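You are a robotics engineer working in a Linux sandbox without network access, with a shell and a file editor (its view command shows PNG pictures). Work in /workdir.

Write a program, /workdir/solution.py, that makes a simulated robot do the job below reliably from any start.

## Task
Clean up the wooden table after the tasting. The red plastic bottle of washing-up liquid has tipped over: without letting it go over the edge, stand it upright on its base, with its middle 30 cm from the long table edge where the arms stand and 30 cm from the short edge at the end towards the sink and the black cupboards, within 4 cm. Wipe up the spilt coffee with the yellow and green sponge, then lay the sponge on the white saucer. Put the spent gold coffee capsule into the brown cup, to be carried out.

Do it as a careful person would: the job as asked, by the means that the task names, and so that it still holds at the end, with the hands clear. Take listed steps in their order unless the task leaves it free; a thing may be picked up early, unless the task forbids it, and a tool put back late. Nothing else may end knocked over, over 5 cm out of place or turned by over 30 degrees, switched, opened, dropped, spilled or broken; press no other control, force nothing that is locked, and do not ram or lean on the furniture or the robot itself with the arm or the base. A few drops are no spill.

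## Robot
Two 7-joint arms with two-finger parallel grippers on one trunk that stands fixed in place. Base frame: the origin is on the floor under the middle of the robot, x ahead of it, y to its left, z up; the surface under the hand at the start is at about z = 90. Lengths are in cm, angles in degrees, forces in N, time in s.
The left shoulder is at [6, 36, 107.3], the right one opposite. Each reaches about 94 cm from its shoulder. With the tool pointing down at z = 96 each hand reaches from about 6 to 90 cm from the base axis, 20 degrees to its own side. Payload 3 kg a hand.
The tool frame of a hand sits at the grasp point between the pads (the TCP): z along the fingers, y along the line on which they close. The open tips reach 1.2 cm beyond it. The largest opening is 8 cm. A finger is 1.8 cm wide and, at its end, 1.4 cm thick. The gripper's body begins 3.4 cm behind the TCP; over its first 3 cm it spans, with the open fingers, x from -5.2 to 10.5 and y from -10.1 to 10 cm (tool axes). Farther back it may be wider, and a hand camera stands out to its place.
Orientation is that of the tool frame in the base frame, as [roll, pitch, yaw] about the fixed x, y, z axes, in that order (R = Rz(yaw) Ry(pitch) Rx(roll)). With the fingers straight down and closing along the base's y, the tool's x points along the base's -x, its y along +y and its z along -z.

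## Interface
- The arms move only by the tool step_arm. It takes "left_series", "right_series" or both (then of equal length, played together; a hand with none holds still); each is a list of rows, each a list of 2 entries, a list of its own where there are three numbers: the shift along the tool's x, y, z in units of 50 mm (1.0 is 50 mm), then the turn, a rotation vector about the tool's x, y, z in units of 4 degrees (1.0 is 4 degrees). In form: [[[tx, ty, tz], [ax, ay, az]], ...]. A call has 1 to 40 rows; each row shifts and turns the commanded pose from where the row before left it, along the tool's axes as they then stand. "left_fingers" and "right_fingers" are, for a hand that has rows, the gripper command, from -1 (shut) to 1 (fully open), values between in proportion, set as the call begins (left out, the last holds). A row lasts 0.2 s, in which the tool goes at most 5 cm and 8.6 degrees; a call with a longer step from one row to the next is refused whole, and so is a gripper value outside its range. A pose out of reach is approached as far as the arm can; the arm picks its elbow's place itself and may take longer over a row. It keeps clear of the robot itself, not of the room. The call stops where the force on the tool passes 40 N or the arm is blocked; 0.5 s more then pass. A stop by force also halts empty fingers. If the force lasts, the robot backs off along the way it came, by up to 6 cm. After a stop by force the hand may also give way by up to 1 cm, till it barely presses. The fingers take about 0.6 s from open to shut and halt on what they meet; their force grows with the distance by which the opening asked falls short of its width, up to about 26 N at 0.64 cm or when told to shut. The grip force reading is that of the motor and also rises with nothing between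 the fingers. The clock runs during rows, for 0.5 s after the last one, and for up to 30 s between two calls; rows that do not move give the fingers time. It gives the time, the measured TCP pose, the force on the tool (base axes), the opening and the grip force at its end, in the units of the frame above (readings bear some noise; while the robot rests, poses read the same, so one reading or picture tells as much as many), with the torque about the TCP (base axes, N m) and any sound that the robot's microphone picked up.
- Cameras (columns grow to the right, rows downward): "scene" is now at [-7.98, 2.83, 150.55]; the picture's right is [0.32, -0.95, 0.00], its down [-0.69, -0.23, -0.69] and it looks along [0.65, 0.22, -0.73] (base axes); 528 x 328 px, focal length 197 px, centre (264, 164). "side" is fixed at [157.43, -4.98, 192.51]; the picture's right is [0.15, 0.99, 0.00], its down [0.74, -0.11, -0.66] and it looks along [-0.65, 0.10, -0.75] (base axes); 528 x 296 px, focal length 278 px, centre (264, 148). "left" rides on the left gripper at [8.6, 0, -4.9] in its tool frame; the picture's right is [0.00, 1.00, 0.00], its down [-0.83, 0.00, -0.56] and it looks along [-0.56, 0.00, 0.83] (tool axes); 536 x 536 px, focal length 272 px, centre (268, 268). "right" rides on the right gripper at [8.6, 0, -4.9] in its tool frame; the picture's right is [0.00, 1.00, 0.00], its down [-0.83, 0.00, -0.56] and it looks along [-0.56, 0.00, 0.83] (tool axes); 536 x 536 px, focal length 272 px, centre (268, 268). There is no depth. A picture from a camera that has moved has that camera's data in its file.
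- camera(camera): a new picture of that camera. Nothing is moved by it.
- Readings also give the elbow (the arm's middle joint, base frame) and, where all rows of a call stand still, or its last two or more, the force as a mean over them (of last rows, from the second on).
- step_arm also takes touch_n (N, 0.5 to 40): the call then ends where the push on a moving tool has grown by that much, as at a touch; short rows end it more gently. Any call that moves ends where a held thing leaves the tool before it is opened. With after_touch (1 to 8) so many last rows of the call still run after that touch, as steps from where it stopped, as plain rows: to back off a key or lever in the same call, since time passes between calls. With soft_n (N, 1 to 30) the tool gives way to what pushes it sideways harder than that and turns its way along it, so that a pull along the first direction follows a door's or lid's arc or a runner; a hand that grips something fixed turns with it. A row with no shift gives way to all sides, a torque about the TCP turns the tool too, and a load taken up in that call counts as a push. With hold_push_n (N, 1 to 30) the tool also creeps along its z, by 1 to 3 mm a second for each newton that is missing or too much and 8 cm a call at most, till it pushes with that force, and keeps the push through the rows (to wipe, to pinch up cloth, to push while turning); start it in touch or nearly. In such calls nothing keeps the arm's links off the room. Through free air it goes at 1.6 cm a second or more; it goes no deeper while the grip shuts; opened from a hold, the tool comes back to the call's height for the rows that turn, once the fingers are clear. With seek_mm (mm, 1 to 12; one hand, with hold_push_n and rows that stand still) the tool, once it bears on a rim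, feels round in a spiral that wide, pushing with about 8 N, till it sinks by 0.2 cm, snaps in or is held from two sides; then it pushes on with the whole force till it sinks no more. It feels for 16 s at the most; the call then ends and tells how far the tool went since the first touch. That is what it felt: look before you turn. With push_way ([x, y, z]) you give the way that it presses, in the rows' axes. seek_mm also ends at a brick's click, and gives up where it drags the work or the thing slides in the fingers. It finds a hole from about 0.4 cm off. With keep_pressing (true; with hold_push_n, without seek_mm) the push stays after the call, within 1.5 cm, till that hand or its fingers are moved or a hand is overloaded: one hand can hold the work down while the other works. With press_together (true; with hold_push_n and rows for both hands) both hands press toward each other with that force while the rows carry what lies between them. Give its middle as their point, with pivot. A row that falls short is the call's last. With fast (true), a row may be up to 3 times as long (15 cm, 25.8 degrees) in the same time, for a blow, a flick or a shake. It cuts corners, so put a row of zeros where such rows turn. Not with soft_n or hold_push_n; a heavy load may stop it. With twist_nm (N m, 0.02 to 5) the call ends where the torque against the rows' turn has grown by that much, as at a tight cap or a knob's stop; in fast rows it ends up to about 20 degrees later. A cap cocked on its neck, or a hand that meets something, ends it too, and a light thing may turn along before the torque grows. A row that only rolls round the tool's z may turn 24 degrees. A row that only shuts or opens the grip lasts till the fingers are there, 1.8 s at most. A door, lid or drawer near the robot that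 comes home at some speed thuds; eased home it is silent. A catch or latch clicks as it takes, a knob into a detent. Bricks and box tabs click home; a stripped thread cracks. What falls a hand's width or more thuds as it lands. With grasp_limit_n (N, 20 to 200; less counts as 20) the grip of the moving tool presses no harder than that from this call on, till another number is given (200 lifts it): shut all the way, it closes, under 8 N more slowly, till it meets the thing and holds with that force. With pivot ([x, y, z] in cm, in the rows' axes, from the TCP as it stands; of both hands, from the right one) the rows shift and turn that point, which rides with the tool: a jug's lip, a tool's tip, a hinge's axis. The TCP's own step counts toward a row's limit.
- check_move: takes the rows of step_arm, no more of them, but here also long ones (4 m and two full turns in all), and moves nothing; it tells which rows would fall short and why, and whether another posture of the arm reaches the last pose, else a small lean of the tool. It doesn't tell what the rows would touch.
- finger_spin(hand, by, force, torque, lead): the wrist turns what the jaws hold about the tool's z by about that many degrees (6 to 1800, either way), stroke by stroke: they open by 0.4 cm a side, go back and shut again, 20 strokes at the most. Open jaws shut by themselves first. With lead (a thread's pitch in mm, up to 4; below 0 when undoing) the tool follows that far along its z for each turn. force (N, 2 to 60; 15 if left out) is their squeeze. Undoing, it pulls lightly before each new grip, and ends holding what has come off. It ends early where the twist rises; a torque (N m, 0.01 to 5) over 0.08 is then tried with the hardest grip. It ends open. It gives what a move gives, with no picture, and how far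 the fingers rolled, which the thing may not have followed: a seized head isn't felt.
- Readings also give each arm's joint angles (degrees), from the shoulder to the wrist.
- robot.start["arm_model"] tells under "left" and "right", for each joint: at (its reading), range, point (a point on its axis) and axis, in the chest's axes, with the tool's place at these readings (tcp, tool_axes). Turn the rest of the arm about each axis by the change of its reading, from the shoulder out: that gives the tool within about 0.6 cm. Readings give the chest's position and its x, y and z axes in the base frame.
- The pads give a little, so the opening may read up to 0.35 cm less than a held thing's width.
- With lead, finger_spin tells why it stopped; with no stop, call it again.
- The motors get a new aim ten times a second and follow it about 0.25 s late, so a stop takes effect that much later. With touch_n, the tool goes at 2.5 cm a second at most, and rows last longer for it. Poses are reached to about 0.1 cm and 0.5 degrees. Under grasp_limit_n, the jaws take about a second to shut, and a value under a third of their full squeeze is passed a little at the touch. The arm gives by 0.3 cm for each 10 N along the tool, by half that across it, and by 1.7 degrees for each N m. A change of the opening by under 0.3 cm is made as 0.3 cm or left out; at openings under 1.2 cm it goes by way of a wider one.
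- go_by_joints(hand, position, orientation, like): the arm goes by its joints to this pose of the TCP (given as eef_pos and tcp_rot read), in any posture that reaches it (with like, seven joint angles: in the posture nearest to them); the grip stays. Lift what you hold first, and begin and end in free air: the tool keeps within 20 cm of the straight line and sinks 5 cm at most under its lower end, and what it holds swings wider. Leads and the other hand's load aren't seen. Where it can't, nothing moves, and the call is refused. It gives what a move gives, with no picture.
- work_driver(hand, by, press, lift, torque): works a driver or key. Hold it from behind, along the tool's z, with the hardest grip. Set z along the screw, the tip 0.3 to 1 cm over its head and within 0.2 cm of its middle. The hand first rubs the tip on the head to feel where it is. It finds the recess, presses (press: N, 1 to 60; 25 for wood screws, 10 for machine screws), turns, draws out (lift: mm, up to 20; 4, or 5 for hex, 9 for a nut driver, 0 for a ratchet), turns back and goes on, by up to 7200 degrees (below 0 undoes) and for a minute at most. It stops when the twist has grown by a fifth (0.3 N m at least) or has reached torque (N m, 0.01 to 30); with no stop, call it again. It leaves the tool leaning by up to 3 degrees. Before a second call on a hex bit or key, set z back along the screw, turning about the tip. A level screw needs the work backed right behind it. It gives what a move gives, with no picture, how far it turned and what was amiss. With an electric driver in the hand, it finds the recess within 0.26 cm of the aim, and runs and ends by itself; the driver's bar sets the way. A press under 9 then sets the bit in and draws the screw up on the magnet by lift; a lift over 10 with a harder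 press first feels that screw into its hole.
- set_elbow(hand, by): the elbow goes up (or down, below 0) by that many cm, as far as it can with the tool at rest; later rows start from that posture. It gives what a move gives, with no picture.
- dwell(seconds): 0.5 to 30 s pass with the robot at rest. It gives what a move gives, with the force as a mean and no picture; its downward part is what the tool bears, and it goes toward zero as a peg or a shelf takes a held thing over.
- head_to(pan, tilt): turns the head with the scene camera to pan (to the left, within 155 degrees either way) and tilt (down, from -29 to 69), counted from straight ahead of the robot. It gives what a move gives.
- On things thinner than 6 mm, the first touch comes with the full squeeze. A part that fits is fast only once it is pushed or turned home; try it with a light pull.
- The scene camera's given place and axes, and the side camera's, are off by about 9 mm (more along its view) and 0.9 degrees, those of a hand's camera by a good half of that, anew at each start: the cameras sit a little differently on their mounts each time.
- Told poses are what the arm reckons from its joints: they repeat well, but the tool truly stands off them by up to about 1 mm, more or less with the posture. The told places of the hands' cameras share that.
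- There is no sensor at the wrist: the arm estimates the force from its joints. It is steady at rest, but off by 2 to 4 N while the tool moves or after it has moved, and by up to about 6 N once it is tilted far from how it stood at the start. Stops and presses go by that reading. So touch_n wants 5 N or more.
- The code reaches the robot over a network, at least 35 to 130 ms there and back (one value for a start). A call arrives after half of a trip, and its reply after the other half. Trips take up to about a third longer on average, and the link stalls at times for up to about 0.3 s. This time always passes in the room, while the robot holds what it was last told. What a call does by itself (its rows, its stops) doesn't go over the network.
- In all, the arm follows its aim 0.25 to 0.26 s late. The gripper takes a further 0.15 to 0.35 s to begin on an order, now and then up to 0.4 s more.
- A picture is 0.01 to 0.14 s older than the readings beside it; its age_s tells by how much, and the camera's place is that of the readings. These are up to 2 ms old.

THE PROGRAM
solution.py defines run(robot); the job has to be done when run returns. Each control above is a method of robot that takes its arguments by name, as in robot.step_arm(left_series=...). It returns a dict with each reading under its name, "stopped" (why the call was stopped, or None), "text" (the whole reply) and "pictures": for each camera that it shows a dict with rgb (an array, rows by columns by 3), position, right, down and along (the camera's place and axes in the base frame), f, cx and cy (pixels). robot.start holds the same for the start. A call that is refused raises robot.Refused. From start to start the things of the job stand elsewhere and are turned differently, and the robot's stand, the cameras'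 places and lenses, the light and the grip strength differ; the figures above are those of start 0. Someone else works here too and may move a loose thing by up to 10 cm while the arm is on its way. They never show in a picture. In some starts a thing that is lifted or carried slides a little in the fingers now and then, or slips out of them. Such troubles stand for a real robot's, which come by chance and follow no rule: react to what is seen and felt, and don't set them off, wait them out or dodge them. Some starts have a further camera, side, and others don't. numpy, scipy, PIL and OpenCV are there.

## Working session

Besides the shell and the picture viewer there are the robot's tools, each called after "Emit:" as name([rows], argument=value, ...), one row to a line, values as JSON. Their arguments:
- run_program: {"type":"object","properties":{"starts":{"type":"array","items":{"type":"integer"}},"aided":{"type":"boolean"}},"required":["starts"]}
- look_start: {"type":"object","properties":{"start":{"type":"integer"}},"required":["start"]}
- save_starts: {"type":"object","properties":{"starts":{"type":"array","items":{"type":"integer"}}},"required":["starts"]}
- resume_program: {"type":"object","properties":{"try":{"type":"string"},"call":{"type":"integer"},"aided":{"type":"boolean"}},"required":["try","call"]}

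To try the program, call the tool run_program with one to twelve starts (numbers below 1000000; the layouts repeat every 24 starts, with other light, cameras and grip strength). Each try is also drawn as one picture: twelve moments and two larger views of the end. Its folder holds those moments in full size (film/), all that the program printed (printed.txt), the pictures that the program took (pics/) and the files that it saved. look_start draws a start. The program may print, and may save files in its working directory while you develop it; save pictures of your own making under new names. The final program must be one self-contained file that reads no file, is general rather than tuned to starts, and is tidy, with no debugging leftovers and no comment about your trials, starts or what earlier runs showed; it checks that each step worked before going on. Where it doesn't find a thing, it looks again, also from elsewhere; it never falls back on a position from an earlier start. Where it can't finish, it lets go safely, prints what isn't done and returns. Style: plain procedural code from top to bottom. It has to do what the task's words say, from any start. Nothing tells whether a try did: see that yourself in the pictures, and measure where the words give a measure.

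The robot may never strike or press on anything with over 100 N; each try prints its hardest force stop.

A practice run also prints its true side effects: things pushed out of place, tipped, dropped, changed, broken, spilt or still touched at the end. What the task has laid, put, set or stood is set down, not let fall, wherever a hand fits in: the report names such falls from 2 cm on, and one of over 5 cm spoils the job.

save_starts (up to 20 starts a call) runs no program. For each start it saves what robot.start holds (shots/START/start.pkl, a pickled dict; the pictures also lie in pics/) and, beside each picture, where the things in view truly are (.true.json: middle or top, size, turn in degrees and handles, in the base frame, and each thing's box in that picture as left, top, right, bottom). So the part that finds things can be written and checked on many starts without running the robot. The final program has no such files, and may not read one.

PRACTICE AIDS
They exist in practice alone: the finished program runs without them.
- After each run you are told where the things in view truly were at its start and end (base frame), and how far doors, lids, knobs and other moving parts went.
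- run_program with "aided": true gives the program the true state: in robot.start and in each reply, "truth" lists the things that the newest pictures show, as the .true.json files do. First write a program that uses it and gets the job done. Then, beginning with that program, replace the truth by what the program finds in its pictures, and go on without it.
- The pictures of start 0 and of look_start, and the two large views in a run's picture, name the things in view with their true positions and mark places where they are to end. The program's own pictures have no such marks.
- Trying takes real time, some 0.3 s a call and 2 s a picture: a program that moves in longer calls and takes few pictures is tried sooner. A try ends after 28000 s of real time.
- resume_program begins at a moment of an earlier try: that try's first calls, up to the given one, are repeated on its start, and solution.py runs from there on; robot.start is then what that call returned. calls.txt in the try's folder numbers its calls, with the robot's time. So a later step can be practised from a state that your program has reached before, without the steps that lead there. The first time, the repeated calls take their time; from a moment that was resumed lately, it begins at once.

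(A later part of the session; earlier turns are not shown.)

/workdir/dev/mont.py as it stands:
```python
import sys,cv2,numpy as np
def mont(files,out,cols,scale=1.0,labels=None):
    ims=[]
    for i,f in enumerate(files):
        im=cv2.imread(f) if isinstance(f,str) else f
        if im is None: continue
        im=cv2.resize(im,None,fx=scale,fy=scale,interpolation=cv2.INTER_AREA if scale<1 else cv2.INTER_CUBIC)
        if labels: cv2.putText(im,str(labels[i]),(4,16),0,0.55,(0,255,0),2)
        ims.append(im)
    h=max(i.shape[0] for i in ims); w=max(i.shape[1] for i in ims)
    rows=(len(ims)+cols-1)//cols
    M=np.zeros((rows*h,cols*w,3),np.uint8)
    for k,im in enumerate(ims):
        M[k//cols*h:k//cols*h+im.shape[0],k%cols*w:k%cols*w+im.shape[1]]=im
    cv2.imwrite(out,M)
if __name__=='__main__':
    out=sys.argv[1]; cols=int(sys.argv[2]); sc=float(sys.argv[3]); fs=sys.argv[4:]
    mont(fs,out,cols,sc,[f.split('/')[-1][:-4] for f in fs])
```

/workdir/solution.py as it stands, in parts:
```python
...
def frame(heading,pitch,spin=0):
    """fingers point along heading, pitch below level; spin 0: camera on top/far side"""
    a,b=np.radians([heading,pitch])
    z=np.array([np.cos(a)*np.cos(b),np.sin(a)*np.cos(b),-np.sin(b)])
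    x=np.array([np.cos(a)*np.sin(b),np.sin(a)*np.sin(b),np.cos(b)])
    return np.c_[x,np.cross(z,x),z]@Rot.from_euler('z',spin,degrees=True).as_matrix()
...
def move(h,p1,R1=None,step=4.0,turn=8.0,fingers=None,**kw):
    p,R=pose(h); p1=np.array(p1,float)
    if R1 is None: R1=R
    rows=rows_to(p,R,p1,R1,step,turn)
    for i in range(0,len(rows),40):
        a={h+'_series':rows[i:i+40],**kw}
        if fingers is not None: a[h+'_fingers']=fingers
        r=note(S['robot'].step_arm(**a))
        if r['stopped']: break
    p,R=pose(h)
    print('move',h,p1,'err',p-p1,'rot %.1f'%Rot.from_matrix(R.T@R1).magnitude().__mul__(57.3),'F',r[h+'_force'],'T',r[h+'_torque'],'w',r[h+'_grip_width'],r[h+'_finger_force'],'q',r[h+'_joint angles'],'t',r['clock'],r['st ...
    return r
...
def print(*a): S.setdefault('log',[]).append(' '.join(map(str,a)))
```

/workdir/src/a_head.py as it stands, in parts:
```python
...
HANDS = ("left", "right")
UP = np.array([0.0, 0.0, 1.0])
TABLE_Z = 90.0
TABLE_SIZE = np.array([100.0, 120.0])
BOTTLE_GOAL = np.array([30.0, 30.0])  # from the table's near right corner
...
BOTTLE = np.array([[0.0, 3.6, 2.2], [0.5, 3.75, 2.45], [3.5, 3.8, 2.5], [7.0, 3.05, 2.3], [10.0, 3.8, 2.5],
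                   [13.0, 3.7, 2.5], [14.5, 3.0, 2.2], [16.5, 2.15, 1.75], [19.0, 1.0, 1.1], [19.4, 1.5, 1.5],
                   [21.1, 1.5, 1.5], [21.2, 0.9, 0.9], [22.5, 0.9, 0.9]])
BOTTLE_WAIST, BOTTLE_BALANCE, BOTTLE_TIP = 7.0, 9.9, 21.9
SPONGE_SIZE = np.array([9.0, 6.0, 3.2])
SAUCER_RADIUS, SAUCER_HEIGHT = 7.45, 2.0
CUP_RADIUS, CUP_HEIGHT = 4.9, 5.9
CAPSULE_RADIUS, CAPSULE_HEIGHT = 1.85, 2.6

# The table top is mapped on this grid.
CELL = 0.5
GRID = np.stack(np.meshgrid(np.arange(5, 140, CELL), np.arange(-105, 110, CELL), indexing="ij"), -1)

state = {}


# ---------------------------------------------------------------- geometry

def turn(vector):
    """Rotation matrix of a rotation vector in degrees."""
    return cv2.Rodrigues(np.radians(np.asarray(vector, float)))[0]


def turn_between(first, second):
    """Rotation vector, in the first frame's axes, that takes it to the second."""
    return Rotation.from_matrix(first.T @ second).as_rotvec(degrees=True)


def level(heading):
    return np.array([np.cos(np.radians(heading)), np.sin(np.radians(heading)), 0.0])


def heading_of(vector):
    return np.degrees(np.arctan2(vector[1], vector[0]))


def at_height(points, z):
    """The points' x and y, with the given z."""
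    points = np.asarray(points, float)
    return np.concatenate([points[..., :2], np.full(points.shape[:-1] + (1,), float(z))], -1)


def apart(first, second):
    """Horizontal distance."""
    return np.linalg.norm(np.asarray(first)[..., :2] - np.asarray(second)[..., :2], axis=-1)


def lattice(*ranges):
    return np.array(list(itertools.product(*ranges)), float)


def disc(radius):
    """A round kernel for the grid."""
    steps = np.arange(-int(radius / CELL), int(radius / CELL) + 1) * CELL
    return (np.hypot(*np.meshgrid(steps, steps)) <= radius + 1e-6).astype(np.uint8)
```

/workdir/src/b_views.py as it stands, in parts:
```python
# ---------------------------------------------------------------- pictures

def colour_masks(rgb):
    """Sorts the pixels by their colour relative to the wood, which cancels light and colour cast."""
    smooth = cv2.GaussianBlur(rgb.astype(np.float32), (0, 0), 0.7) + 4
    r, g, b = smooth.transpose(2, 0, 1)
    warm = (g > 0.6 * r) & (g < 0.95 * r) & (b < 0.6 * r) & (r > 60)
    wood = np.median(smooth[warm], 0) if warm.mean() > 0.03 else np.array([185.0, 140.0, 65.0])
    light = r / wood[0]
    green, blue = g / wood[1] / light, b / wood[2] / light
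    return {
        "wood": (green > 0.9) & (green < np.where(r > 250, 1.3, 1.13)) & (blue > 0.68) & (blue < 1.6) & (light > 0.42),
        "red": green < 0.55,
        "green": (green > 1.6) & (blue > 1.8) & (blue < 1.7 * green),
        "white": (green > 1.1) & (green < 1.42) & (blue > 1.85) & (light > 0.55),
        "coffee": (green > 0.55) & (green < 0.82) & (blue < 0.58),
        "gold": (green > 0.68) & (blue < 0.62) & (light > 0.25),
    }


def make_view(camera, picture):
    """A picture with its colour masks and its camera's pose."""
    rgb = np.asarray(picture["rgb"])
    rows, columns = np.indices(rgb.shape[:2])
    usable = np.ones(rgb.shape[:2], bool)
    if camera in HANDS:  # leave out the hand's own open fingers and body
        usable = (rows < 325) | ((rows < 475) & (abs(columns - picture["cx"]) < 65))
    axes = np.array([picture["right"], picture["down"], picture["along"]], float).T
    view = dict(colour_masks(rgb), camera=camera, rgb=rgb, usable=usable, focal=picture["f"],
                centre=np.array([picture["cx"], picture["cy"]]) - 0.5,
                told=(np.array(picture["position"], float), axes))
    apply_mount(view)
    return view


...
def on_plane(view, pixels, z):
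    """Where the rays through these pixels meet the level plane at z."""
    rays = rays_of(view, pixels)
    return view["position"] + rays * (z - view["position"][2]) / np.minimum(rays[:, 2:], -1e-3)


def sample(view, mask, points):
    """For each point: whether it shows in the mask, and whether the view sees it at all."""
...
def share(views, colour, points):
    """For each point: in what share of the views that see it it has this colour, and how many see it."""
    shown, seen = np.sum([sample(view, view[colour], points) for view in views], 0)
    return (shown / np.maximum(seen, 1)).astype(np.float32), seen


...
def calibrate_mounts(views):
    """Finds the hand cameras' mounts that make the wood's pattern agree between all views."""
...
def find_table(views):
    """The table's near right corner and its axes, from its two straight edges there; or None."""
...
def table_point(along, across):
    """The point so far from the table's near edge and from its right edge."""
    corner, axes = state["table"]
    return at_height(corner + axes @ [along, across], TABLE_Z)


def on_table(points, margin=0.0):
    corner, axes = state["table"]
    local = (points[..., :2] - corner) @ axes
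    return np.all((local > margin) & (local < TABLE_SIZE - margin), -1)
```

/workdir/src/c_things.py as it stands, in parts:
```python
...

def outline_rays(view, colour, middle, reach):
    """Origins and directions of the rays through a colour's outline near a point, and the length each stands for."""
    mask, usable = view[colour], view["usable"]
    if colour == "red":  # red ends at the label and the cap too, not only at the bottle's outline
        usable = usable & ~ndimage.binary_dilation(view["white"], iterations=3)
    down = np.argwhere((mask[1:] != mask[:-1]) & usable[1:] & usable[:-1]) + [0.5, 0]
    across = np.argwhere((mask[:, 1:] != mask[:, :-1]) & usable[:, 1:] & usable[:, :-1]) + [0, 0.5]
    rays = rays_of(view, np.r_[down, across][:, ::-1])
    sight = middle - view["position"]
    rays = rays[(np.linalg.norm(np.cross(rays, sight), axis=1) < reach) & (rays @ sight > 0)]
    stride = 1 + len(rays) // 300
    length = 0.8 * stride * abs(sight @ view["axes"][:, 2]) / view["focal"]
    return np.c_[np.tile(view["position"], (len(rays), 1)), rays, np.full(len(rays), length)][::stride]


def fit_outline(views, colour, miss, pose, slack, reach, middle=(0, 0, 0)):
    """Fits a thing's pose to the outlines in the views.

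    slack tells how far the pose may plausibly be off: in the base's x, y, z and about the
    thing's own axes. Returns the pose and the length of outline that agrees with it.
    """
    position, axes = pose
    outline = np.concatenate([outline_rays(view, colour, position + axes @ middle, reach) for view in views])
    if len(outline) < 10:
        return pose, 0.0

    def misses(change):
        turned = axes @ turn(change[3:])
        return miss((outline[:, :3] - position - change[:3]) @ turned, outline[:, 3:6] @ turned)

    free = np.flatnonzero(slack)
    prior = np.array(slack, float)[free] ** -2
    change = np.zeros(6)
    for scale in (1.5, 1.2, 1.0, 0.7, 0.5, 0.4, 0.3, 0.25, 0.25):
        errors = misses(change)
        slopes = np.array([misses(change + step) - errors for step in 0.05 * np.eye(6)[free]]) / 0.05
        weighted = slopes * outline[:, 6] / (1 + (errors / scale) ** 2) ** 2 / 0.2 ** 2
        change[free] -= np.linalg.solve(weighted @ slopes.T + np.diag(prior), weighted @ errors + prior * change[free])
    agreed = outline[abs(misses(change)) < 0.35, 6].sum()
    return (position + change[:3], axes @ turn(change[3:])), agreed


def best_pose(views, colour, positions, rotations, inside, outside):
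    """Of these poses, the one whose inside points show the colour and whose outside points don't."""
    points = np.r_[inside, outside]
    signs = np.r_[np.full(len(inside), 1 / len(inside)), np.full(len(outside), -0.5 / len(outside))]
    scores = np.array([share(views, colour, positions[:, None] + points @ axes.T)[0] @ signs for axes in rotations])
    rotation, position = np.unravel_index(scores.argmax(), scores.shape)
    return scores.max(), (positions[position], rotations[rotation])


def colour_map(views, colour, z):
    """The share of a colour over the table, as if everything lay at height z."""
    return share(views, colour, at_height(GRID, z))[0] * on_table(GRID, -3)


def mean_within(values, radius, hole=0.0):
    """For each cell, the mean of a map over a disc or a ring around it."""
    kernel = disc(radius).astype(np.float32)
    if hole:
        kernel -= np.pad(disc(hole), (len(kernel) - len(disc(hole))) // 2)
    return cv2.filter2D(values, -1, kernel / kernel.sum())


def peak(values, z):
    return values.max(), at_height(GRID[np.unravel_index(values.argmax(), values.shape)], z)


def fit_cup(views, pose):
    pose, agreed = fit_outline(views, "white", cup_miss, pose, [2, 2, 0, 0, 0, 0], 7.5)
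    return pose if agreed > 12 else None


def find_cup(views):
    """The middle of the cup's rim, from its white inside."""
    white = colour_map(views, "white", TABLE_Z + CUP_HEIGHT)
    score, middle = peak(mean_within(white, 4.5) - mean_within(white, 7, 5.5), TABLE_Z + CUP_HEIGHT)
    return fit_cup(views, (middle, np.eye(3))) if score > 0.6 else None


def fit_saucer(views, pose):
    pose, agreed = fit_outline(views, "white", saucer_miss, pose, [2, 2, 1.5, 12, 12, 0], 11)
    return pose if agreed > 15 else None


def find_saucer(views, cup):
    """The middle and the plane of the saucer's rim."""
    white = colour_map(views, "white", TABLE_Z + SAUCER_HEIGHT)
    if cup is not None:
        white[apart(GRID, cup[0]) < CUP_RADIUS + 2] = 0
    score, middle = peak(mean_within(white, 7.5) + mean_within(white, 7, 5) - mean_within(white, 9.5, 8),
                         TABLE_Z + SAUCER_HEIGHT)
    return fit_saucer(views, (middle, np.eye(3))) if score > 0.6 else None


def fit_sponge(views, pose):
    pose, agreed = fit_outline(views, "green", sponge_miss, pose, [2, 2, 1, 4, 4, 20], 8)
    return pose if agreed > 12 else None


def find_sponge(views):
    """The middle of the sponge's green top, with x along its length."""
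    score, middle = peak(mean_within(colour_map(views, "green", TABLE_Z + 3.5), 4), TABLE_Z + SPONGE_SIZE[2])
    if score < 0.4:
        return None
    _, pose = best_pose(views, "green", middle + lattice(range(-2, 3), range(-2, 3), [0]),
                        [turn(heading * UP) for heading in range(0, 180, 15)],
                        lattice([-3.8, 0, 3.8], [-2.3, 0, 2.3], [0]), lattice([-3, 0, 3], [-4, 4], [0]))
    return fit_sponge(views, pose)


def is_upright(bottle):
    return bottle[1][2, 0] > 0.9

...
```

```bash
cd /workdir && cat dev/e4.py; cut -c1-190 runs/006_start0/printed.txt | grep -v '^move' | head -30; grep -v '^move' runs/007_start10/printed.txt | cut -c1-230 | head -30
```

```text
def run(robot):
    S['robot']=robot; note(robot.start); S['model']=robot.start['arm_model']
    move('right',[35,-40,125])
    Sp=truth('sponge'); c=np.array(Sp['corners'])[:,:2]; e1=c[1]-c[0]; e2=c[2]-c[1]
    e=e1 if np.linalg.norm(e1)>np.linalg.norm(e2) else e2
    hd=(np.degrees(np.arctan2(e[1],e[0]))+90)%180-90
    g=np.r_[Sp['centre'][:2],92.2]; R=frame(hd,90)
    swing('left',g+[0,0,15],R,[-30,0,0,120,0,90,-180]); shot('left')
    move('left',g,step=1.5); shot('left')
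    for w in (5.6,5.2,4.8,4.4): grip('left',w/4-1,4); tell('sponge')
    shot('left'); shot('side')
    move('left',g+[0,0,8],step=1.5); shot('left'); tell('sponge')
    c=np.array([42.5,31,92.2]); R=frame(0,90)
    move('left',c+[0,0,15],R); shot('left'); shot('scene')
    move('left',c+[0,9,2]); note(robot.dwell(seconds=1)); print(S['r']['left_force'])
    for dz in (0.4,0.2,0,-0.2,-0.4,-0.6):
        move('left',c+[0,9,dz],step=0.3)
    tell('sponge'); shot('side')
    move('left',c+[0,9,-0.2],step=0.3)
    move('left',c+[0,-6,-0.2],step=1.0,hold_push_n=6); shot('left'); tell('sponge')
    move('left',c+[0,-6,10],step=2); move('left',c+[0,0,18]); shot('left'); shot('scene')
    move('left',c+[0,9,2]); move('left',c+[0,9,0],step=0.5); move('left',c+[0,-6,0],step=1.0,hold_push_n=6)
    move('left',c+[0,-6,10],step=2); move('left',c+[0,0,18]); shot('left'); shot('scene')
    sa=np.array(truth('saucer')['centre'])
    move('left',sa+[0,0,10],frame(0,85)); shot('left'); move('left',sa+[0,0,0.5],step=0.5,touch_n=5); tell('sponge')
    grip('left',1,5); move('left',sa+[0,0,12]); shot('left'); tell('sponge')
follow left [ 29.1  53.3 107.2] err [-0.04  0.    0.21] rot 0.3 F [0.0, 1.1, -1.4] T [-0.24, 0.01, 0.08] w 8.0 0.0 q [2.3, -59.6, -33.5, 158.9, -29.1, 77.4, -155.6] t 10.0 
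grip left 0.3999999999999999 w 5.73 3.1 F [-0.9, 1.1, -0.6] t 14.8 
   truth {'name': 'sponge', 'centre': [29.1, 53.3, 91.6], 'corners': [[34.5, 53.3, 92.9], [31.1, 58.3, 92.9], [23.7, 53.3, 92.9], [27.1, 48.3, 92.9]], 'top_z': 93.2}
grip left 0.30000000000000004 w 5.11 5.2 F [-0.9, 1.2, -0.5] t 15.8 stopped in row 2 (left hand): the held thing left the tool; the commanded pose is now the measured one
   truth {'name': 'sponge', 'centre': [29.1, 53.3, 91.6], 'corners': [[34.5, 53.2, 92.9], [31.1, 58.3, 92.9], [23.7, 53.3, 92.9], [27.2, 48.3, 90.3]], 'top_z': 93.2}
grip left 0.19999999999999996 w 4.91 5.3 F [-0.8, 1.2, -0.6] t 17.4 
   truth {'name': 'sponge', 'centre': [29.1, 53.3, 91.6], 'corners': [[34.5, 53.2, 90.3], [31.1, 58.3, 92.9], [23.7, 53.3, 90.3], [27.2, 48.3, 90.3]], 'top_z': 93.2}
grip left 0.10000000000000009 w 4.37 6.5 F [-0.8, 1.1, -0.4] t 18.4 stopped in row 1 (left hand): the held thing left the tool; the commanded pose is now the measured one
   truth {'name': 'sponge', 'centre': [29.1, 53.3, 91.7], 'corners': [[34.4, 53.2, 90.3], [31.0, 58.3, 90.4], [23.8, 53.4, 90.4], [27.2, 48.3, 90.4]], 'top_z': 93.3}
   truth {'name': 'sponge', 'centre': [29.1, 53.3, 99.6], 'corners': [[34.4, 53.2, 98.3], [31.0, 58.3, 98.3], [23.8, 53.4, 98.3], [27.2, 48.3, 98.3]], 'top_z': 101.2}
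[0.1, 0.8, -0.7]
   truth {'name': 'sponge', 'centre': [42.6, 40.0, 91.6], 'corners': [[46.9, 36.9, 91.9], [47.0, 43.0, 90.3], [38.2, 43.0, 90.3], [38.2, 37.0, 90.3]], 'top_z': 93.2}
   truth {'name': 'sponge', 'centre': [42.6, 25.2, 91.6], 'corners': [[46.9, 22.1, 92.9], [47.0, 28.3, 90.4], [38.2, 28.3, 90.4], [38.2, 22.1, 92.8]], 'top_z': 93.3}
   truth {'name': 'sponge', 'centre': [77.3, 36.0, 92.4], 'corners': [[81.7, 32.9, 91.4], [81.7, 39.0, 91.5], [73.0, 39.0, 91.3], [73.0, 32.9, 91.3]], 'top_z': 94.3}
grip left 1 w 8.0 1.1 F [-0.6, 1.6, 3.3] t 59.5 
   truth {'name': 'sponge', 'centre': [77.4, 36.0, 92.7], 'corners': [[81.8, 33.0, 91.5], [81.9, 39.0, 91.5], [72.9, 39.1, 94.0], [72.8, 33.1, 93.9]], 'top_z': 94.4}
follow left [ 78.4  22.7 112. ] err [-0.05 -0.07  0.09] rot 0.4 F [-1.7, 1.5, 0.3] T [-0.32, -0.1, -0.01] w 7.99 0.0 q [7.1, 27.9, 4.7, 75.0, -2.7, 67.2, -178.9] t 10.2 
grip left -1 w 2.59 40.1 F [0.8, 0.5, -0.7] t 15.7 
   truth {'name': 'coffee capsule', 'centre': [78.4, 22.8, 91.4], 'size': [3.7, 3.7, 2.6], 'yaw': 15.0, 'tilt': 1, 'foot_top_z': [90.0, 92.8]}
   truth {'name': 'coffee capsule', 'centre': [78.4, 22.8, 103.4], 'size': [3.7, 3.7, 2.6], 'yaw': 15.0, 'tilt': 1, 'foot_top_z': [102.0, 104.7]}
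   truth {'name': 'coffee capsule', 'centre': [96.6, 15.4, 99.3], 'size': [3.7, 3.7, 2.6], 'yaw': 17.0, 'tilt': 35, 'foot_top_z': [96.8, 101.8]}
   truth {'name': 'coffee capsule', 'centre': [96.6, 15.4, 94.9], 'size': [3.7, 3.7, 2.6], 'yaw': 17.0, 'tilt': 35, 'foot_top_z': [92.4, 97.5]}
   truth {'name': 'coffee cup', 'centre': [99.0, 15.6, 92.9], 'size': [12.5, 9.9, 5.9], 'yaw': -157.0, 'tilt': 0, 'foot_top_z': [90.0, 95.9], 'handles': [[104.2, 17.9, 93.4]]}
   truth {'name': 'coffee capsule', 'centre': [96.5, 15.4, 95.3], 'size': [3.7, 3.7, 2.6], 'yaw': 17.0, 'tilt': 35, 'foot_top_z': [92.8, 97.8]}
grip left -0.12750000000000006 w 3.46 0.1 F [-1.6, -1.0, 1.7] t 28.8 
   truth {'name': 'coffee capsule', 'centre': [97.8, 14.6, 92.0], 'size': [3.7, 3.7, 2.6], 'yaw': 27.0, 'tilt': 0, 'foot_top_z': [90.7, 93.3]}
   truth {'name': 'coffee cup', 'centre': [99.0, 15.6, 92.9], 'size': [12.5, 9.9, 5.9], 'yaw': -157.0, 'tilt': 0, 'foot_top_z': [90.0, 95.9], 'handles': [[104.2, 17.9, 93.4]]}
```

```bash
cd /workdir && python3 dev/mont.py dev/m.png 5 0.7 $(ls runs/006_start0/pics/*.png | tail -n +5 | head -15)
```

```text
(no output)
```

View /workdir/dev/m.png

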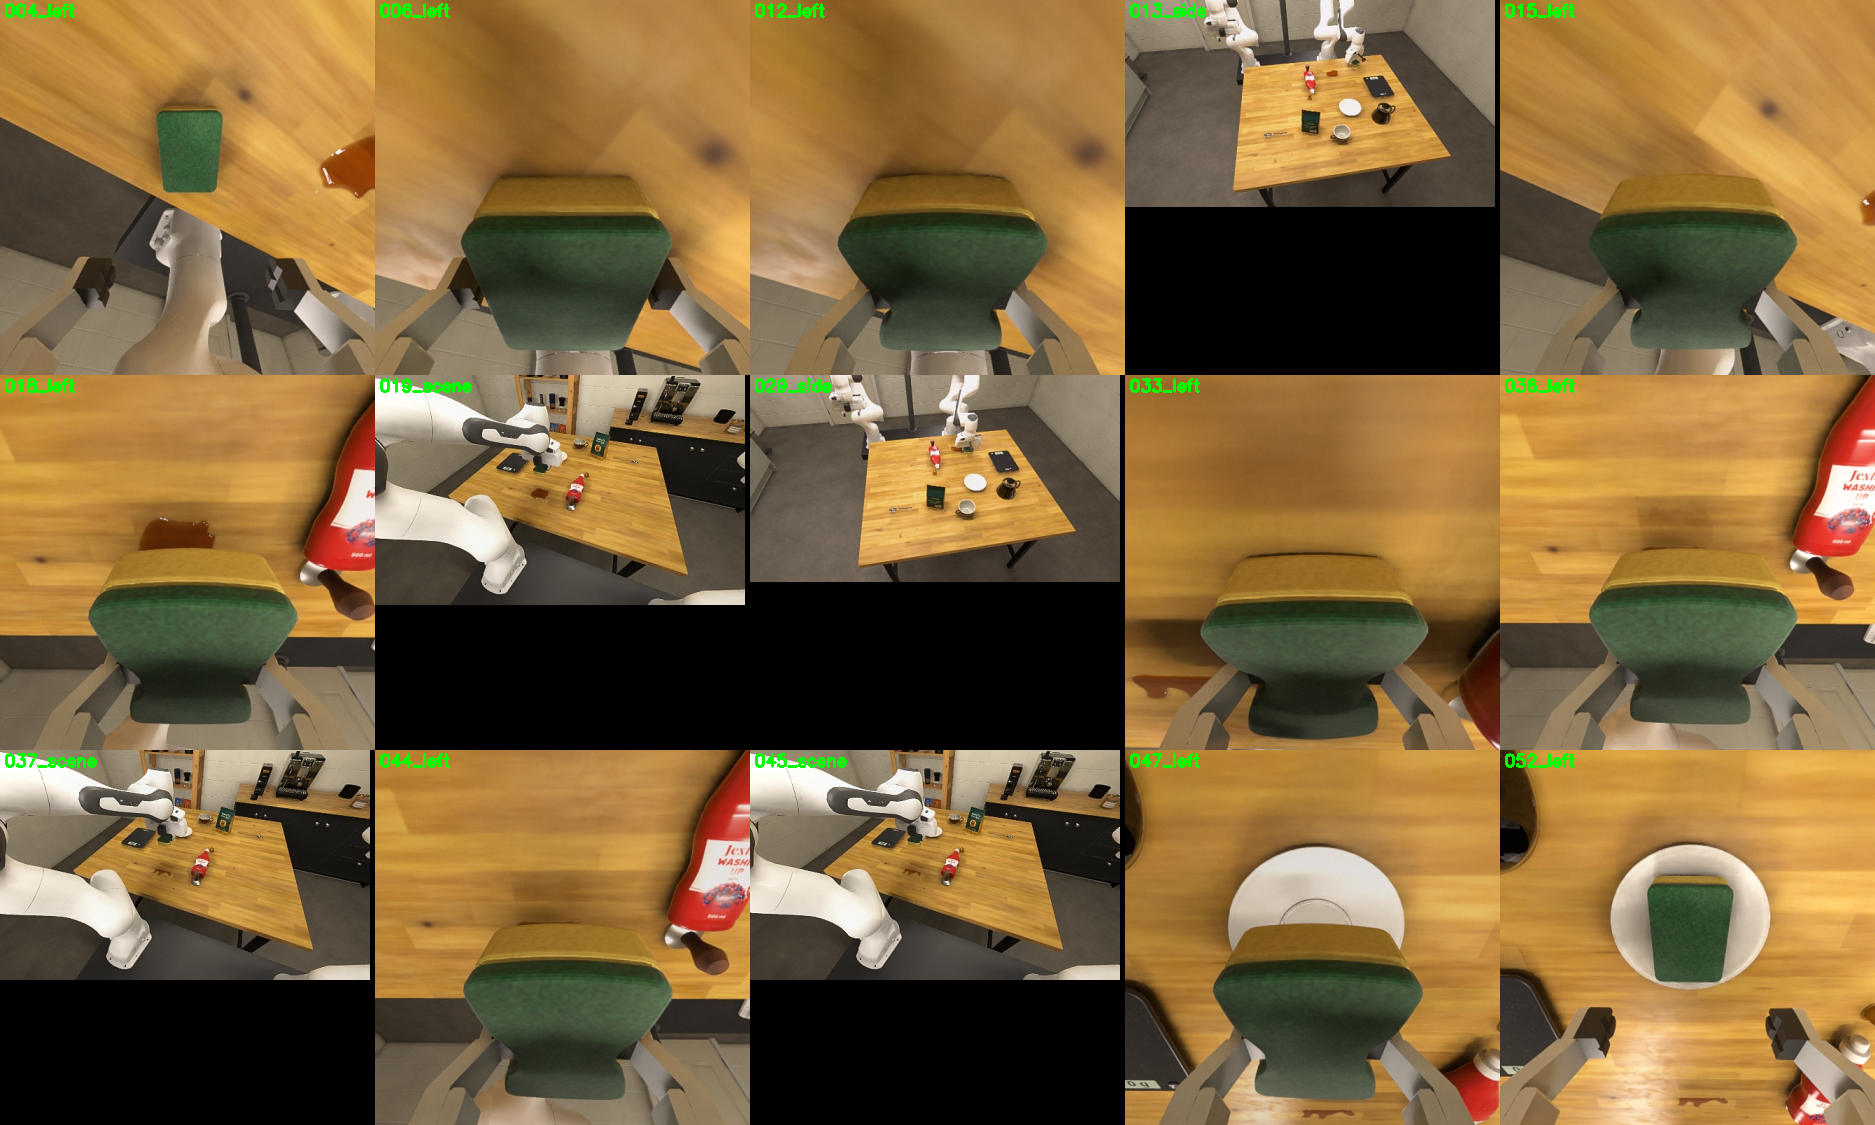

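```bash
cd /workdir && python3 - <<'E'
s=open('src/a_head.py').read()
s=s.replace('''BOTTLE_WAIST, BOTTLE_BALANCE, BOTTLE_TIP = 7.0, 9.9, 21.9''','''BOTTLE_WAIST, BOTTLE_BALANCE, BOTTLE_TIP = 7.0, 10.1, 21.9''')
s=s.replace('''CAPSULE_RADIUS, CAPSULE_HEIGHT = 1.85, 2.6
''','''CUP_SECTION = np.array([[2.4, 0.7], [3.4, 2.0], [4.0, 4.5], [4.2, 6.1], [5.2, 6.1], [5.3, 0.0]])  # radius, height
CAPSULE_RADIUS, CAPSULE_HEIGHT = 1.85, 2.6
TALLEST_CLUTTER, SCALE_HEIGHT = 19.5, 2.5

OPEN = 8.0  # the fingers' largest opening
HIGH = 128.0  # a hand at this height is clear of everything on the table
''')
s=s.replace('''state = {}

''','''state = {}


class Trouble(Exception):
    """A step did not go as planned."""

''')
s=s.replace('''def level(heading):''','''def compose(pose, inner):
    """A pose given within another pose, in that pose's parent frame."""
    return pose[0] + pose[1] @ inner[0], pose[1] @ inner[1]


def inverse(pose):
    return -pose[0] @ pose[1], pose[1].T


def placed(points, pose):
    return pose[0] + points @ pose[1].T


def shifted(pose, shift):
    return pose[0] + shift, pose[1]


def pointing(heading, pitch):
    """Tool axes with the fingers along a heading, pitched below level, and the camera on their upper side."""
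    return turn(heading * UP) @ turn([0, pitch + 90, 0]) @ turn(180 * UP)


def level(heading):''')
s=s.replace('''def disc(radius):''','''def cells_of(points):
    """The grid's two indices for each point."""
    cells = np.rint((points[..., :2] - GRID[0, 0]) / CELL).astype(int)
    return tuple(np.clip(cells[..., axis], 0, GRID.shape[axis] - 1) for axis in (0, 1))


def disc(radius):''')
open('src/a_head.py','w').write(s)

s=open('src/b_views.py').read()
s=s.replace('''        "red": green < 0.55,''','''        "dark": light < 0.42,
        "red": green < 0.55,''')
s=s.replace('''def make_view(camera, picture):
    """A picture with its colour masks and its camera's pose."""''','''def make_view(camera, picture, free_rows=None):
    """A picture with its colour masks and its camera's pose. A held thing leaves only the upper rows free."""''')
s=s.replace('''    if camera in HANDS:  # leave''','''    if free_rows:
        usable = rows < free_rows
    elif camera in HANDS:  # leave''')
open('src/b_views.py','w').write(s)

s=open('src/c_things.py').read()
a=s.index('def outline_rays'); 
s=s[:a]+'''# For each thing: its colour, its miss function, its middle along its x, and how far from there its outline may lie.
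OUTLINES = {"bottle": ("red", bottle_miss, 10, 13), "sponge": ("green", sponge_miss, 0, 8),
            "saucer": ("white", saucer_miss, 0, 11), "cup": ("white", cup_miss, 0, 7.5)}


'''+s[a:]
a=s.index('def fit_outline'); b=s.index('    def misses(change)')
s=s[:a]+'''def fit_outline(views, name, pose, slack):
    """Fits a thing's pose to the outlines in the views.

    slack tells how far the pose may plausibly be off: in the base's x, y, z and about the
    thing's own axes. Returns the length of outline that agrees, and the pose unless that is too little.
    """
    position, axes = pose
    colour, miss, middle, reach = OUTLINES[name]
    outline = np.concatenate([outline_rays(view, colour, position + middle * axes[:, 0], reach) for view in views])
    if len(outline) < 10:
        return 0.0, None

'''+s[b:]
s=s.replace('''    return (position + change[:3], axes @ turn(change[3:])), agreed
''','''    return agreed, (position + change[:3], axes @ turn(change[3:])) if agreed > 9 else None


def best_fit(views, name, guesses):
    """The fitted pose that most of the outline agrees with, starting from each guess (pose, slack); or None."""
    return max((fit_outline(views, name, *guess) for guess in guesses), key=lambda fit: fit[0])[1]
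''')
s=s.replace("    return scores.max(), (positions[position], rotations[rotation])","    return positions[position], rotations[rotation]")
a=s.index('def fit_cup')
s=s[:a]+'''def find_cup(views):
    """The middle of the cup's rim, from its white inside."""
    white = colour_map(views, "white", TABLE_Z + CUP_HEIGHT)
    score, middle = peak(mean_within(white, 4.5) - mean_within(white, 7, 5.5), TABLE_Z + CUP_HEIGHT)
    return fit_outline(views, "cup", (middle, np.eye(3)), [2, 2, 0, 0, 0, 0])[1] if score > 0.5 else None


def find_saucer(views, cup):
    """The middle and the plane of the saucer's rim."""
    white = colour_map(views, "white", TABLE_Z + SAUCER_HEIGHT)
    if cup is not None:
        white[apart(GRID, cup[0]) < CUP_RADIUS + 2] = 0
    score, middle = peak(mean_within(white, 7.5) + mean_within(white, 7, 5) - mean_within(white, 9.5, 8),
                         TABLE_Z + SAUCER_HEIGHT)
    return fit_outline(views, "saucer", (middle, np.eye(3)), [2, 2, 1.5, 12, 12, 0])[1] if score > 0.6 else None


def find_sponge(views, saucer):
    """The middle of the sponge's green top, with x along its length."""
    score, middle = peak(mean_within(colour_map(views, "green", TABLE_Z + 3.5), 4), TABLE_Z + SPONGE_SIZE[2])
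    if score < 0.4:
        return None
    if saucer is not None and apart(middle, saucer[0]) < SAUCER_RADIUS + 2:
        middle += 1.5 * UP
    pose = best_pose(views, "green", middle + lattice(range(-2, 3), range(-2, 3), [0]),
                     [turn(heading * UP) for heading in range(0, 180, 15)],
                     lattice([-3.8, 0, 3.8], [-2.3, 0, 2.3], [0]), lattice([-3, 0, 3], [-4, 4], [0]))
    return fit_outline(views, "sponge", pose, [2, 2, 0, 0, 0, 20])[1]


def find_bottle(views):
    """The middle of the bottle's base, with x towards the cap, whether it lies or stands."""
    score, patch = peak(mean_within(colour_map(views, "red", TABLE_Z + 2.5), 2.5), TABLE_Z)
    if score < 0.3:
        return None
    middle = np.array([10.0, 0, 0])
    inside = np.r_[lattice([1, 2.5, 11.5, 13], [-3, 0, 3], [0]), lattice([15.5], [-1.8, 1.8], [0]), [[18, 0, 0]]]
    outside = np.r_[lattice([17], [-3.5, 3.5], [0]), lattice([2, 12], [-5, 5], [0]), [[-2, 0, 0], [21, 0, 0]]]
    around = patch + lattice(range(-10, 11), range(-10, 11), [0])
    lying = 2.5, [turn(heading * UP) for heading in range(0, 360, 10)], [2, 2, 0.1, 0, 3, 15]
    standing = middle[0], [upright(heading) for heading in range(0, 180, 30)], [2, 2, 0, 30, 0, 0]
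    guesses = []
    for height, rotations, slack in (lying, standing):
        position, axes = best_pose(views, "red", around + height * UP, rotations, inside - middle, outside - middle)
        guesses.append(((position - axes @ middle, axes), slack))
    return best_fit(views, "bottle", guesses)


def upright(heading):
    """The axes of the standing bottle."""
    return turn(heading * UP) @ turn([0, -90, 0])


def is_upright(bottle):
    return bottle[1][2, 0] > 0.95


def find_spill(views):
    """The cells under the largest puddle of coffee, or None."""
    labels, count = ndimage.label(ndimage.binary_closing(colour_map(views, "coffee", TABLE_Z) > 0.55, disc(1)))
    if not count:
        return None
    puddle = ndimage.binary_fill_holes(labels == 1 + np.bincount(labels.ravel())[1:].argmax())
    return puddle if puddle.sum() * CELL ** 2 > 10 else None


def find_capsule(views, where):
    """The middle of the capsule's foot: a small golden brown patch with wood around it, in the given cells."""
    gold, wood = colour_map(views, "gold", TABLE_Z + 1), colour_map(views, "wood", TABLE_Z + 1)
    likeness = (mean_within(gold, 1.5) - 2 * mean_within(gold, 3.5, 2.2)) * mean_within(wood, 3.5, 2.2) * where
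    score, middle = peak(likeness, TABLE_Z)
    if score < 0.25:
        return None
    patch = gold * (apart(GRID, middle) < 2.5)
    return at_height(np.tensordot(patch, GRID, 2) / patch.sum(), TABLE_Z), np.eye(3)


def gold_in_cup(views, cup):
    """Whether the capsule shows against the cup's white inside."""
    areas = []
    for view in views:
        rim = at_height(GRID[apart(GRID, cup[0]) < CUP_RADIUS - 1], cup[0][2])
        shown, seen = sample(view, view["gold"] | view["wood"], rim)
        areas.append(shown.sum() * CELL ** 2 * seen.all())
    return max(areas) > 2.5


'''
open('src/c_things.py','w').write(s)
E
cat > src/d_clear.py <<'E'
# ---------------------------------------------------------------- keeping clear

def box_points(x, y, z, step=1.2):
    """Points on the faces of a box, given by its three ranges."""
    points = lattice(*[np.linspace(low, high, int(np.ceil((high - low) / step)) + 1) for low, high in (x, y, z)])
    return points[np.any((points == points.min(0)) | (points == points.max(0)), 1)]


def oval_points(profile):
    """Points on a body with oval sections. The profile's rows are x, half width and half thickness."""
    rows = np.concatenate([np.linspace(first, second, int(np.linalg.norm(second - first) / 0.3) + 2)
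                           for first, second in zip(profile, profile[1:])])
    angles = np.linspace(0, 2 * np.pi, 160)
    return (rows[:, None] * np.c_[np.ones(160), np.cos(angles), np.sin(angles)]).reshape(-1, 3)


def round_points(profile):
    """Points on a body that is round about z. The profile's rows are z and radius."""
    return oval_points(np.array(profile, float)[:, [0, 1, 1]])[:, ::-1]


SHAPES = {
    "bottle": oval_points(BOTTLE),
    "sponge": box_points((-4.5, 4.5), (-3, 3), (-SPONGE_SIZE[2], 0), 0.33),
    "saucer": round_points([[0.2, SAUCER_RADIUS], [SAUCER_HEIGHT, 3], [SAUCER_HEIGHT, 0]]),
    "cup": round_points([[0, CUP_RADIUS + 0.3], [0, 0]]),
    "capsule": round_points([[0, CAPSULE_RADIUS], [0.3, 1.55], [CAPSULE_HEIGHT, 1.15], [CAPSULE_HEIGHT, 0]]),
}
HAND_BODY = np.concatenate([
    box_points((-2, 2), (-10.1, 10.1), (-4.6, -3.4)), box_points((-3.2, 3.2), (-10.2, 10.2), (-10, -7), 1.6),
    box_points((-5.4, -3.2), (-3, 3), (-7.5, -3.6)), box_points((7.3, 10.7), (-2.1, 2.1), (-7.6, -4.3)),
    box_points((-4.5, 4.5), (-4.5, 4.5), (-18, -11), 3)])


def hand_points(opening):
    """Points on the hand and on what it holds, in the tool's axes."""
    finger = np.r_[box_points((-0.9, 0.9), (0, 1.4), (-1, 1.2)), box_points((-1, 1), (0, 2.4), (-3, -2))]
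    finger[:, 1] += opening / 2
    parts = [HAND_BODY, finger, finger * [1, -1, 1]]
    if state["load"]:
        shape = SHAPES[state["load"]["name"]]
        parts.append(placed(shape[::1 + len(shape) // 500], state["load"]["grip"]))
    return np.concatenate(parts)


def bare_wood(view):
    """The pixels that show the table top. Wood-coloured print within a dark thing is left out."""
    pixels = np.indices(view["wood"].shape)[::-1].reshape(2, -1).T
    top = on_table(on_plane(view, pixels, TABLE_Z), 1.0).reshape(view["wood"].shape)
    covered = (view["dark"] & view["usable"] & top).astype(np.uint8)
    for outline in cv2.findContours(covered, cv2.RETR_EXTERNAL, cv2.CHAIN_APPROX_SIMPLE)[0]:
        cv2.fillConvexPoly(covered, cv2.convexHull(outline), 1)
    return ndimage.binary_opening(view["wood"], iterations=2) & (covered == 0)


def thing_heights(names):
    """A map of how high the named things reach."""
    heights = np.full(GRID.shape[:2], TABLE_Z, np.float32)
    for name in names:
        if state["things"][name] is not None:
            points = placed(SHAPES[name], state["things"][name])
            np.maximum.at(heights, cells_of(points), np.maximum(points[:, 2], TABLE_Z + 1))
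    return heights


def map_clutter(views):
    """A map of how high the other things on the table may reach, going by the wood that they hide."""
    for view in views:
        view["bare"] = bare_wood(view)
    known = ndimage.binary_dilation((thing_heights(SHAPES) > TABLE_Z) | state["spill"], disc(1.5))
    bare, seen = share(views, "bare", at_height(GRID, TABLE_Z + 0.5))
    solid = ndimage.binary_opening((bare == 0) & (seen > 0) & on_table(GRID, 2) & ~known, np.ones((2, 2)))
    labels, count = ndimage.label(solid)
    heights = np.full(GRID.shape[:2], TABLE_Z, np.float32)
    for label in range(1, count + 1):
        footprint = labels == label
        columns, top = GRID[footprint], 1.5
        highest = SCALE_HEIGHT if len(columns) * CELL ** 2 > 200 else TALLEST_CLUTTER
        while len(columns) and top < highest:
            columns = columns[share(views, "bare", at_height(columns, TABLE_Z + top - 0.5))[0] == 0]
            top += 0.5
        footprint = ndimage.binary_dilation(footprint, disc(1.0 if top > 4 else 0.5))
        heights[footprint] = np.maximum(heights[footprint], TABLE_Z + top)
    return heights


def clearance_field(*ignored):
    """For each height and cell, roughly how far it is to the nearest thing; below zero inside one."""
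    if state["load"]:
        ignored += (state["load"]["name"],)
    heights = np.maximum(state["clutter"], thing_heights(set(SHAPES) - set(ignored)))
    layers = [np.full(heights.shape, 9, np.float32)]
    for z in np.arange(TABLE_Z, HIGH, CELL):
        solid = (heights > z).astype(np.uint8)
        outside, inside = [np.minimum(cv2.distanceTransform(mask, cv2.DIST_L2, 5), 30) for mask in (1 - solid, solid)]
        layers.append(np.minimum(CELL * (outside - inside - 0.5 + solid), np.maximum(layers[-1], 0) + 1.5 * CELL))
    return np.array(layers[1:])


def clearance(field, points):
    """The least clearance in each set of points."""
    layers = np.clip((points[..., 2] - TABLE_Z) / CELL, 0, len(field) - 1).astype(int)
    return field[(layers,) + cells_of(points)].min(-1)


E
cat > src/e_arm.py <<'E'
# ---------------------------------------------------------------- the arms' geometry

def arm_frames(hand, angles):
    """The tool's pose at these joint angles, and a point on each joint's axis with that axis."""
    model = state["arms"][hand]
    shift, axes = state["chest"]
    points, directions = [], []
    for at, point, axis, angle in zip(model["at"], model["point"], model["axis"], angles):
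        points.append(shift + axes @ point)
        directions.append(axes @ axis)
        axes = axes @ turn(axis * (angle - at))
        shift = points[-1] - axes @ point
    return (shift + axes @ model["tcp"], axes @ model["tool_axes"].T), np.array(points), np.array(directions)


def shoulder(hand):
    return placed(state["arms"][hand]["point"][1], state["chest"])


def bearing(hand, position):
    """The heading from the shoulder to a point."""
    return heading_of(position - shoulder(hand))


def spare_reach(hand, pose):
    """How much farther the arm could stretch, going by where its wrist has to be."""
    x, y, z = (shoulder(hand) - pose[0]) @ pose[1]
    return 71.9 - np.hypot(z + 20.7, np.hypot(x, y) - 8.8)


def usual_posture(hand, pose):
    """Joint angles that are roughly right for a pose, with the elbow up."""
    position, axes = pose
    side = 1 if hand == "right" else -1
    if axes[2, 2] > -0.45:  # level fingers need the forearm rolled over
        return np.array([side * bearing(hand, position) - 20, 13, 0, 137, 94, 79, 31])
    roll = side * (bearing(hand, position) - heading_of(axes[:, 0] + axes[:, 2])) - 180
    return np.array([side * bearing(hand, position), 10, 0, 100, 0, 90, (roll + 225) % 360 - 225])


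def solve_arm(hand, pose, angles):
    """Joint angles near the given ones that bring the tool to the pose, or None."""
    low, high = (state["arms"][hand]["range"] + [3, -3]).T
    low[3] = 30
    for _ in range(50):
        angles = np.clip(angles, low, high)
        (position, axes), points, directions = arm_frames(hand, angles)
        error = np.r_[pose[0] - position, 30 * axes @ np.radians(turn_between(axes, pose[1]))]
        if np.linalg.norm(error) < 0.08:
            return angles
        slopes = np.r_[np.cross(directions, position - points).T, 30 * directions.T]
        for _ in range(2):  # a joint at its limit leaves the work to the others
            change = np.degrees(slopes.T @ np.linalg.solve(slopes @ slopes.T + np.eye(6), error))
            slopes = slopes * ~((angles <= low) & (change < 0) | (angles >= high) & (change > 0))
        angles = angles + change * min(1, 20 / (abs(change).max() + 1e-9))
    return None


def arm_points(hand, angles):
    """Points on the underside of the forearm and the wrist."""
    points = arm_frames(hand, angles)[1]
    middles = np.r_[np.linspace(points[3], points[4], 10), [points[6]]]
    ball = lattice([-1, 0, 1], [-1, 0, 1], [-1, -0.01])
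    return (middles[:, None] + 7 * ball / np.linalg.norm(ball, axis=1, keepdims=True)).reshape(-1, 3)


# ---------------------------------------------------------------- planning
#
# An option is (cost, hand, leg). A leg is the list of poses that the tool takes close to a thing.

def rank(options, shape, field):
    """The options in which the hand keeps clear, the best first."""
    ranked = []
    for cost, hand, leg in options:
        spare = min(spare_reach(hand, pose) for pose in leg)
        if spare < 0.3:
            continue
        poses = [leg[0]] + [(position, last[1]) for first, last in zip(leg, leg[1:])
                            for position in np.linspace(first[0], last[0], 5)[1:]]
        room = min(clearance(field, placed(shape, pose)) for pose in poses)
        if room > -1.0:
            ranked.append((cost + 5 * np.exp(-room) + 0.5 * np.exp(-spare), hand, leg))
    return sorted(ranked, key=lambda option: option[0])


def postures_along(hand, poses, angles, field):
    """The joint angles for each of the poses in turn, or None where the arm falls short or meets something."""
    postures = []
    for pose in poses:
        angles = solve_arm(hand, pose, angles)
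        if angles is None or clearance(field, arm_points(hand, angles)) < 1:
            return None
        postures.append(angles)
    return postures


def feasible(options, shape, field):
    """Yields the options that the arm can do, the best first, each with the posture at its start."""
    for _, hand, leg in rank(options, shape, field)[:150]:
        postures = postures_along(hand, leg, usual_posture(hand, leg[0]), field)
        if postures is not None:
            yield hand, leg, postures[0]


def route(hand, start, goal, shape, field):
    """Poses from one posture to another, no higher than it takes to keep clear; or None."""
    parts = np.linspace(0, 1, 21)[:, None]
    postures = start + parts * (goal - start)
    poses = [arm_frames(hand, angles)[0] for angles in postures]
    bodies = np.array([np.r_[shape @ axes.T, arm_points(hand, angles) - position]
                       for angles, (position, axes) in zip(postures, poses)])
    line = poses[0][0] + parts * (poses[-1][0] - poses[0][0])
    length = np.linalg.norm(line[-1] - line[0])
    lifts = np.arange(32.0)
    paths = []
    for bend in (0, -0.2, -0.4, 0.2):  # towards the shoulder or away from it
        path = line + bend * length * np.sin(np.pi * parts) * level(bearing(hand, line.mean(0)))
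        points = (path[:, None] + bodies)[:, None] + lifts[:, None, None] * UP
        room = np.minimum(clearance(field, points), points[..., 2].min(-1) - TABLE_Z)
        wanted = np.minimum(room[0, 0] + 0.12 * length * parts, room[-1, 0] + 0.12 * length * (1 - parts))
        lift = ndimage.maximum_filter1d(lifts[np.argmax(room >= np.minimum(wanted - 0.3, 2.5), 1)], 3)
        heights = path[:, 2] + lift
        path[:, 2] = np.minimum(np.maximum.accumulate(heights), np.maximum.accumulate(heights[::-1])[::-1])
        paths.append((path[:, 2].mean() + 2 * abs(bend), path))
    for _, path in sorted(paths, key=lambda scored: scored[0]):
        lifted = [(position, axes) for position, (_, axes) in zip(path, poses)]
        if postures_along(hand, lifted, start, field) is not None:
            return lifted
    return None


def posture_above(hand, angles):
    """A posture high above this one, drawn in towards the shoulder as far as it has to be; or None."""
    position, axes = arm_frames(hand, angles)[0]
    for back in range(0, 40, 4):
        pose = at_height(position, HIGH) - back * level(bearing(hand, position)), axes
        above = solve_arm(hand, pose, angles) if spare_reach(hand, pose) > 3 else None
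        if above is not None:
            return above
    return None


E
cat > src/f_move.py <<'E'
# ---------------------------------------------------------------- moving

def command(name, **arguments):
    reply = getattr(state["robot"], name)(**arguments)
    state["readings"].update(reply)
    return reply


def reading(hand, name):
    return np.array(state["readings"][f"{hand}_{name}"], float)


def pose_of(hand):
    return reading(hand, "eef_pos"), Rotation.from_euler("xyz", reading(hand, "tcp_rot"), degrees=True).as_matrix()


def look(hand):
    free_rows = {"sponge": 235, "capsule": 280, "bottle": 325}[state["load"]["name"]] if state["load"] else None
    return make_view(hand, command("camera", camera=hand)["pictures"][hand], free_rows)


def rows_through(hand, poses, longest, widest):
    """Rows that take the tool through the poses in straight lines, each row within a length and a turn."""
    position, axes = pose_of(hand)
    rows = []
    for goal, goal_axes in poses:
        shift, spin = goal - position, turn_between(axes, goal_axes)
        count = 1 + int(max(np.linalg.norm(shift) / longest, np.linalg.norm(spin) / widest))
        for _ in range(count):
            rows.append([(shift @ axes / count / 5).tolist(), (spin / count / 4).tolist()])
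            axes = axes @ turn(spin / count)
        position = goal
    return rows


def in_reach(hand, poses):
    """Whether the robot itself sees its way through the poses."""
    rows = rows_through(hand, poses, 100, 180)[:40]
    return "fall short" not in command("check_move", **{f"{hand}_series": rows})["text"]


def follow(hand, poses, step=2.5, **options):
    """Takes the tool through the poses. Returns why it was stopped on the way, or None."""
    rows = rows_through(hand, poses, step, 6)
    for first in range(0, len(rows), 40):
        stopped = command("step_arm", **{f"{hand}_series": rows[first:first + 40]}, **options)["stopped"]
        if stopped:
            return stopped
    return None


def move(hand, poses, step=2.5, **options):
    """Takes the tool through the poses and makes sure that it arrives, with its load if it has one."""
    stopped = follow(hand, poses, step, **options)
    check_load(hand)
    if np.linalg.norm(pose_of(hand)[0] - poses[-1][0]) > 1.0:
        raise Trouble(f"the {hand} hand did not arrive ({stopped or 'it fell short'})")


def set_fingers(hand, opening, squeeze=200):
    command("step_arm", **{f"{hand}_series": [[[0, 0, 0], [0, 0, 0]]] * 5, f"{hand}_fingers": opening / 4 - 1},
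            grasp_limit_n=squeeze)


def is_gripping(hand):
    return reading(hand, "finger_force") > 2.5 and reading(hand, "grip_width") > 1.2


def check_load(hand):
    if state["load"] and not is_gripping(hand):
        name, state["load"] = state["load"]["name"], None
        raise Trouble(f"the {name} is not in the hand")


def travel(hand, angles):
    """Swings an empty arm to a posture high above the table. Returns whether it got there."""
    if state["working"] not in (None, hand):
        park()
    position, axes = arm_frames(hand, angles)[0]
    try:
        command("go_by_joints", hand=hand, position=position.tolist(), like=angles.tolist(),
                orientation=Rotation.from_matrix(axes).as_euler("xyz", degrees=True).tolist())
    except state["robot"].Refused:
        return False
    state["working"] = hand
    return np.linalg.norm(pose_of(hand)[0] - position) < 2


def travel_to(hand, position, pitch):
    pose = position, pointing(bearing(hand, position), pitch)
    angles = solve_arm(hand, pose, usual_posture(hand, pose))
    return angles is not None and travel(hand, angles)


def park():
    """Takes the working hand up and out of the other's way, with its fingers open."""
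    hand = state["working"]
    if hand is None:
        return
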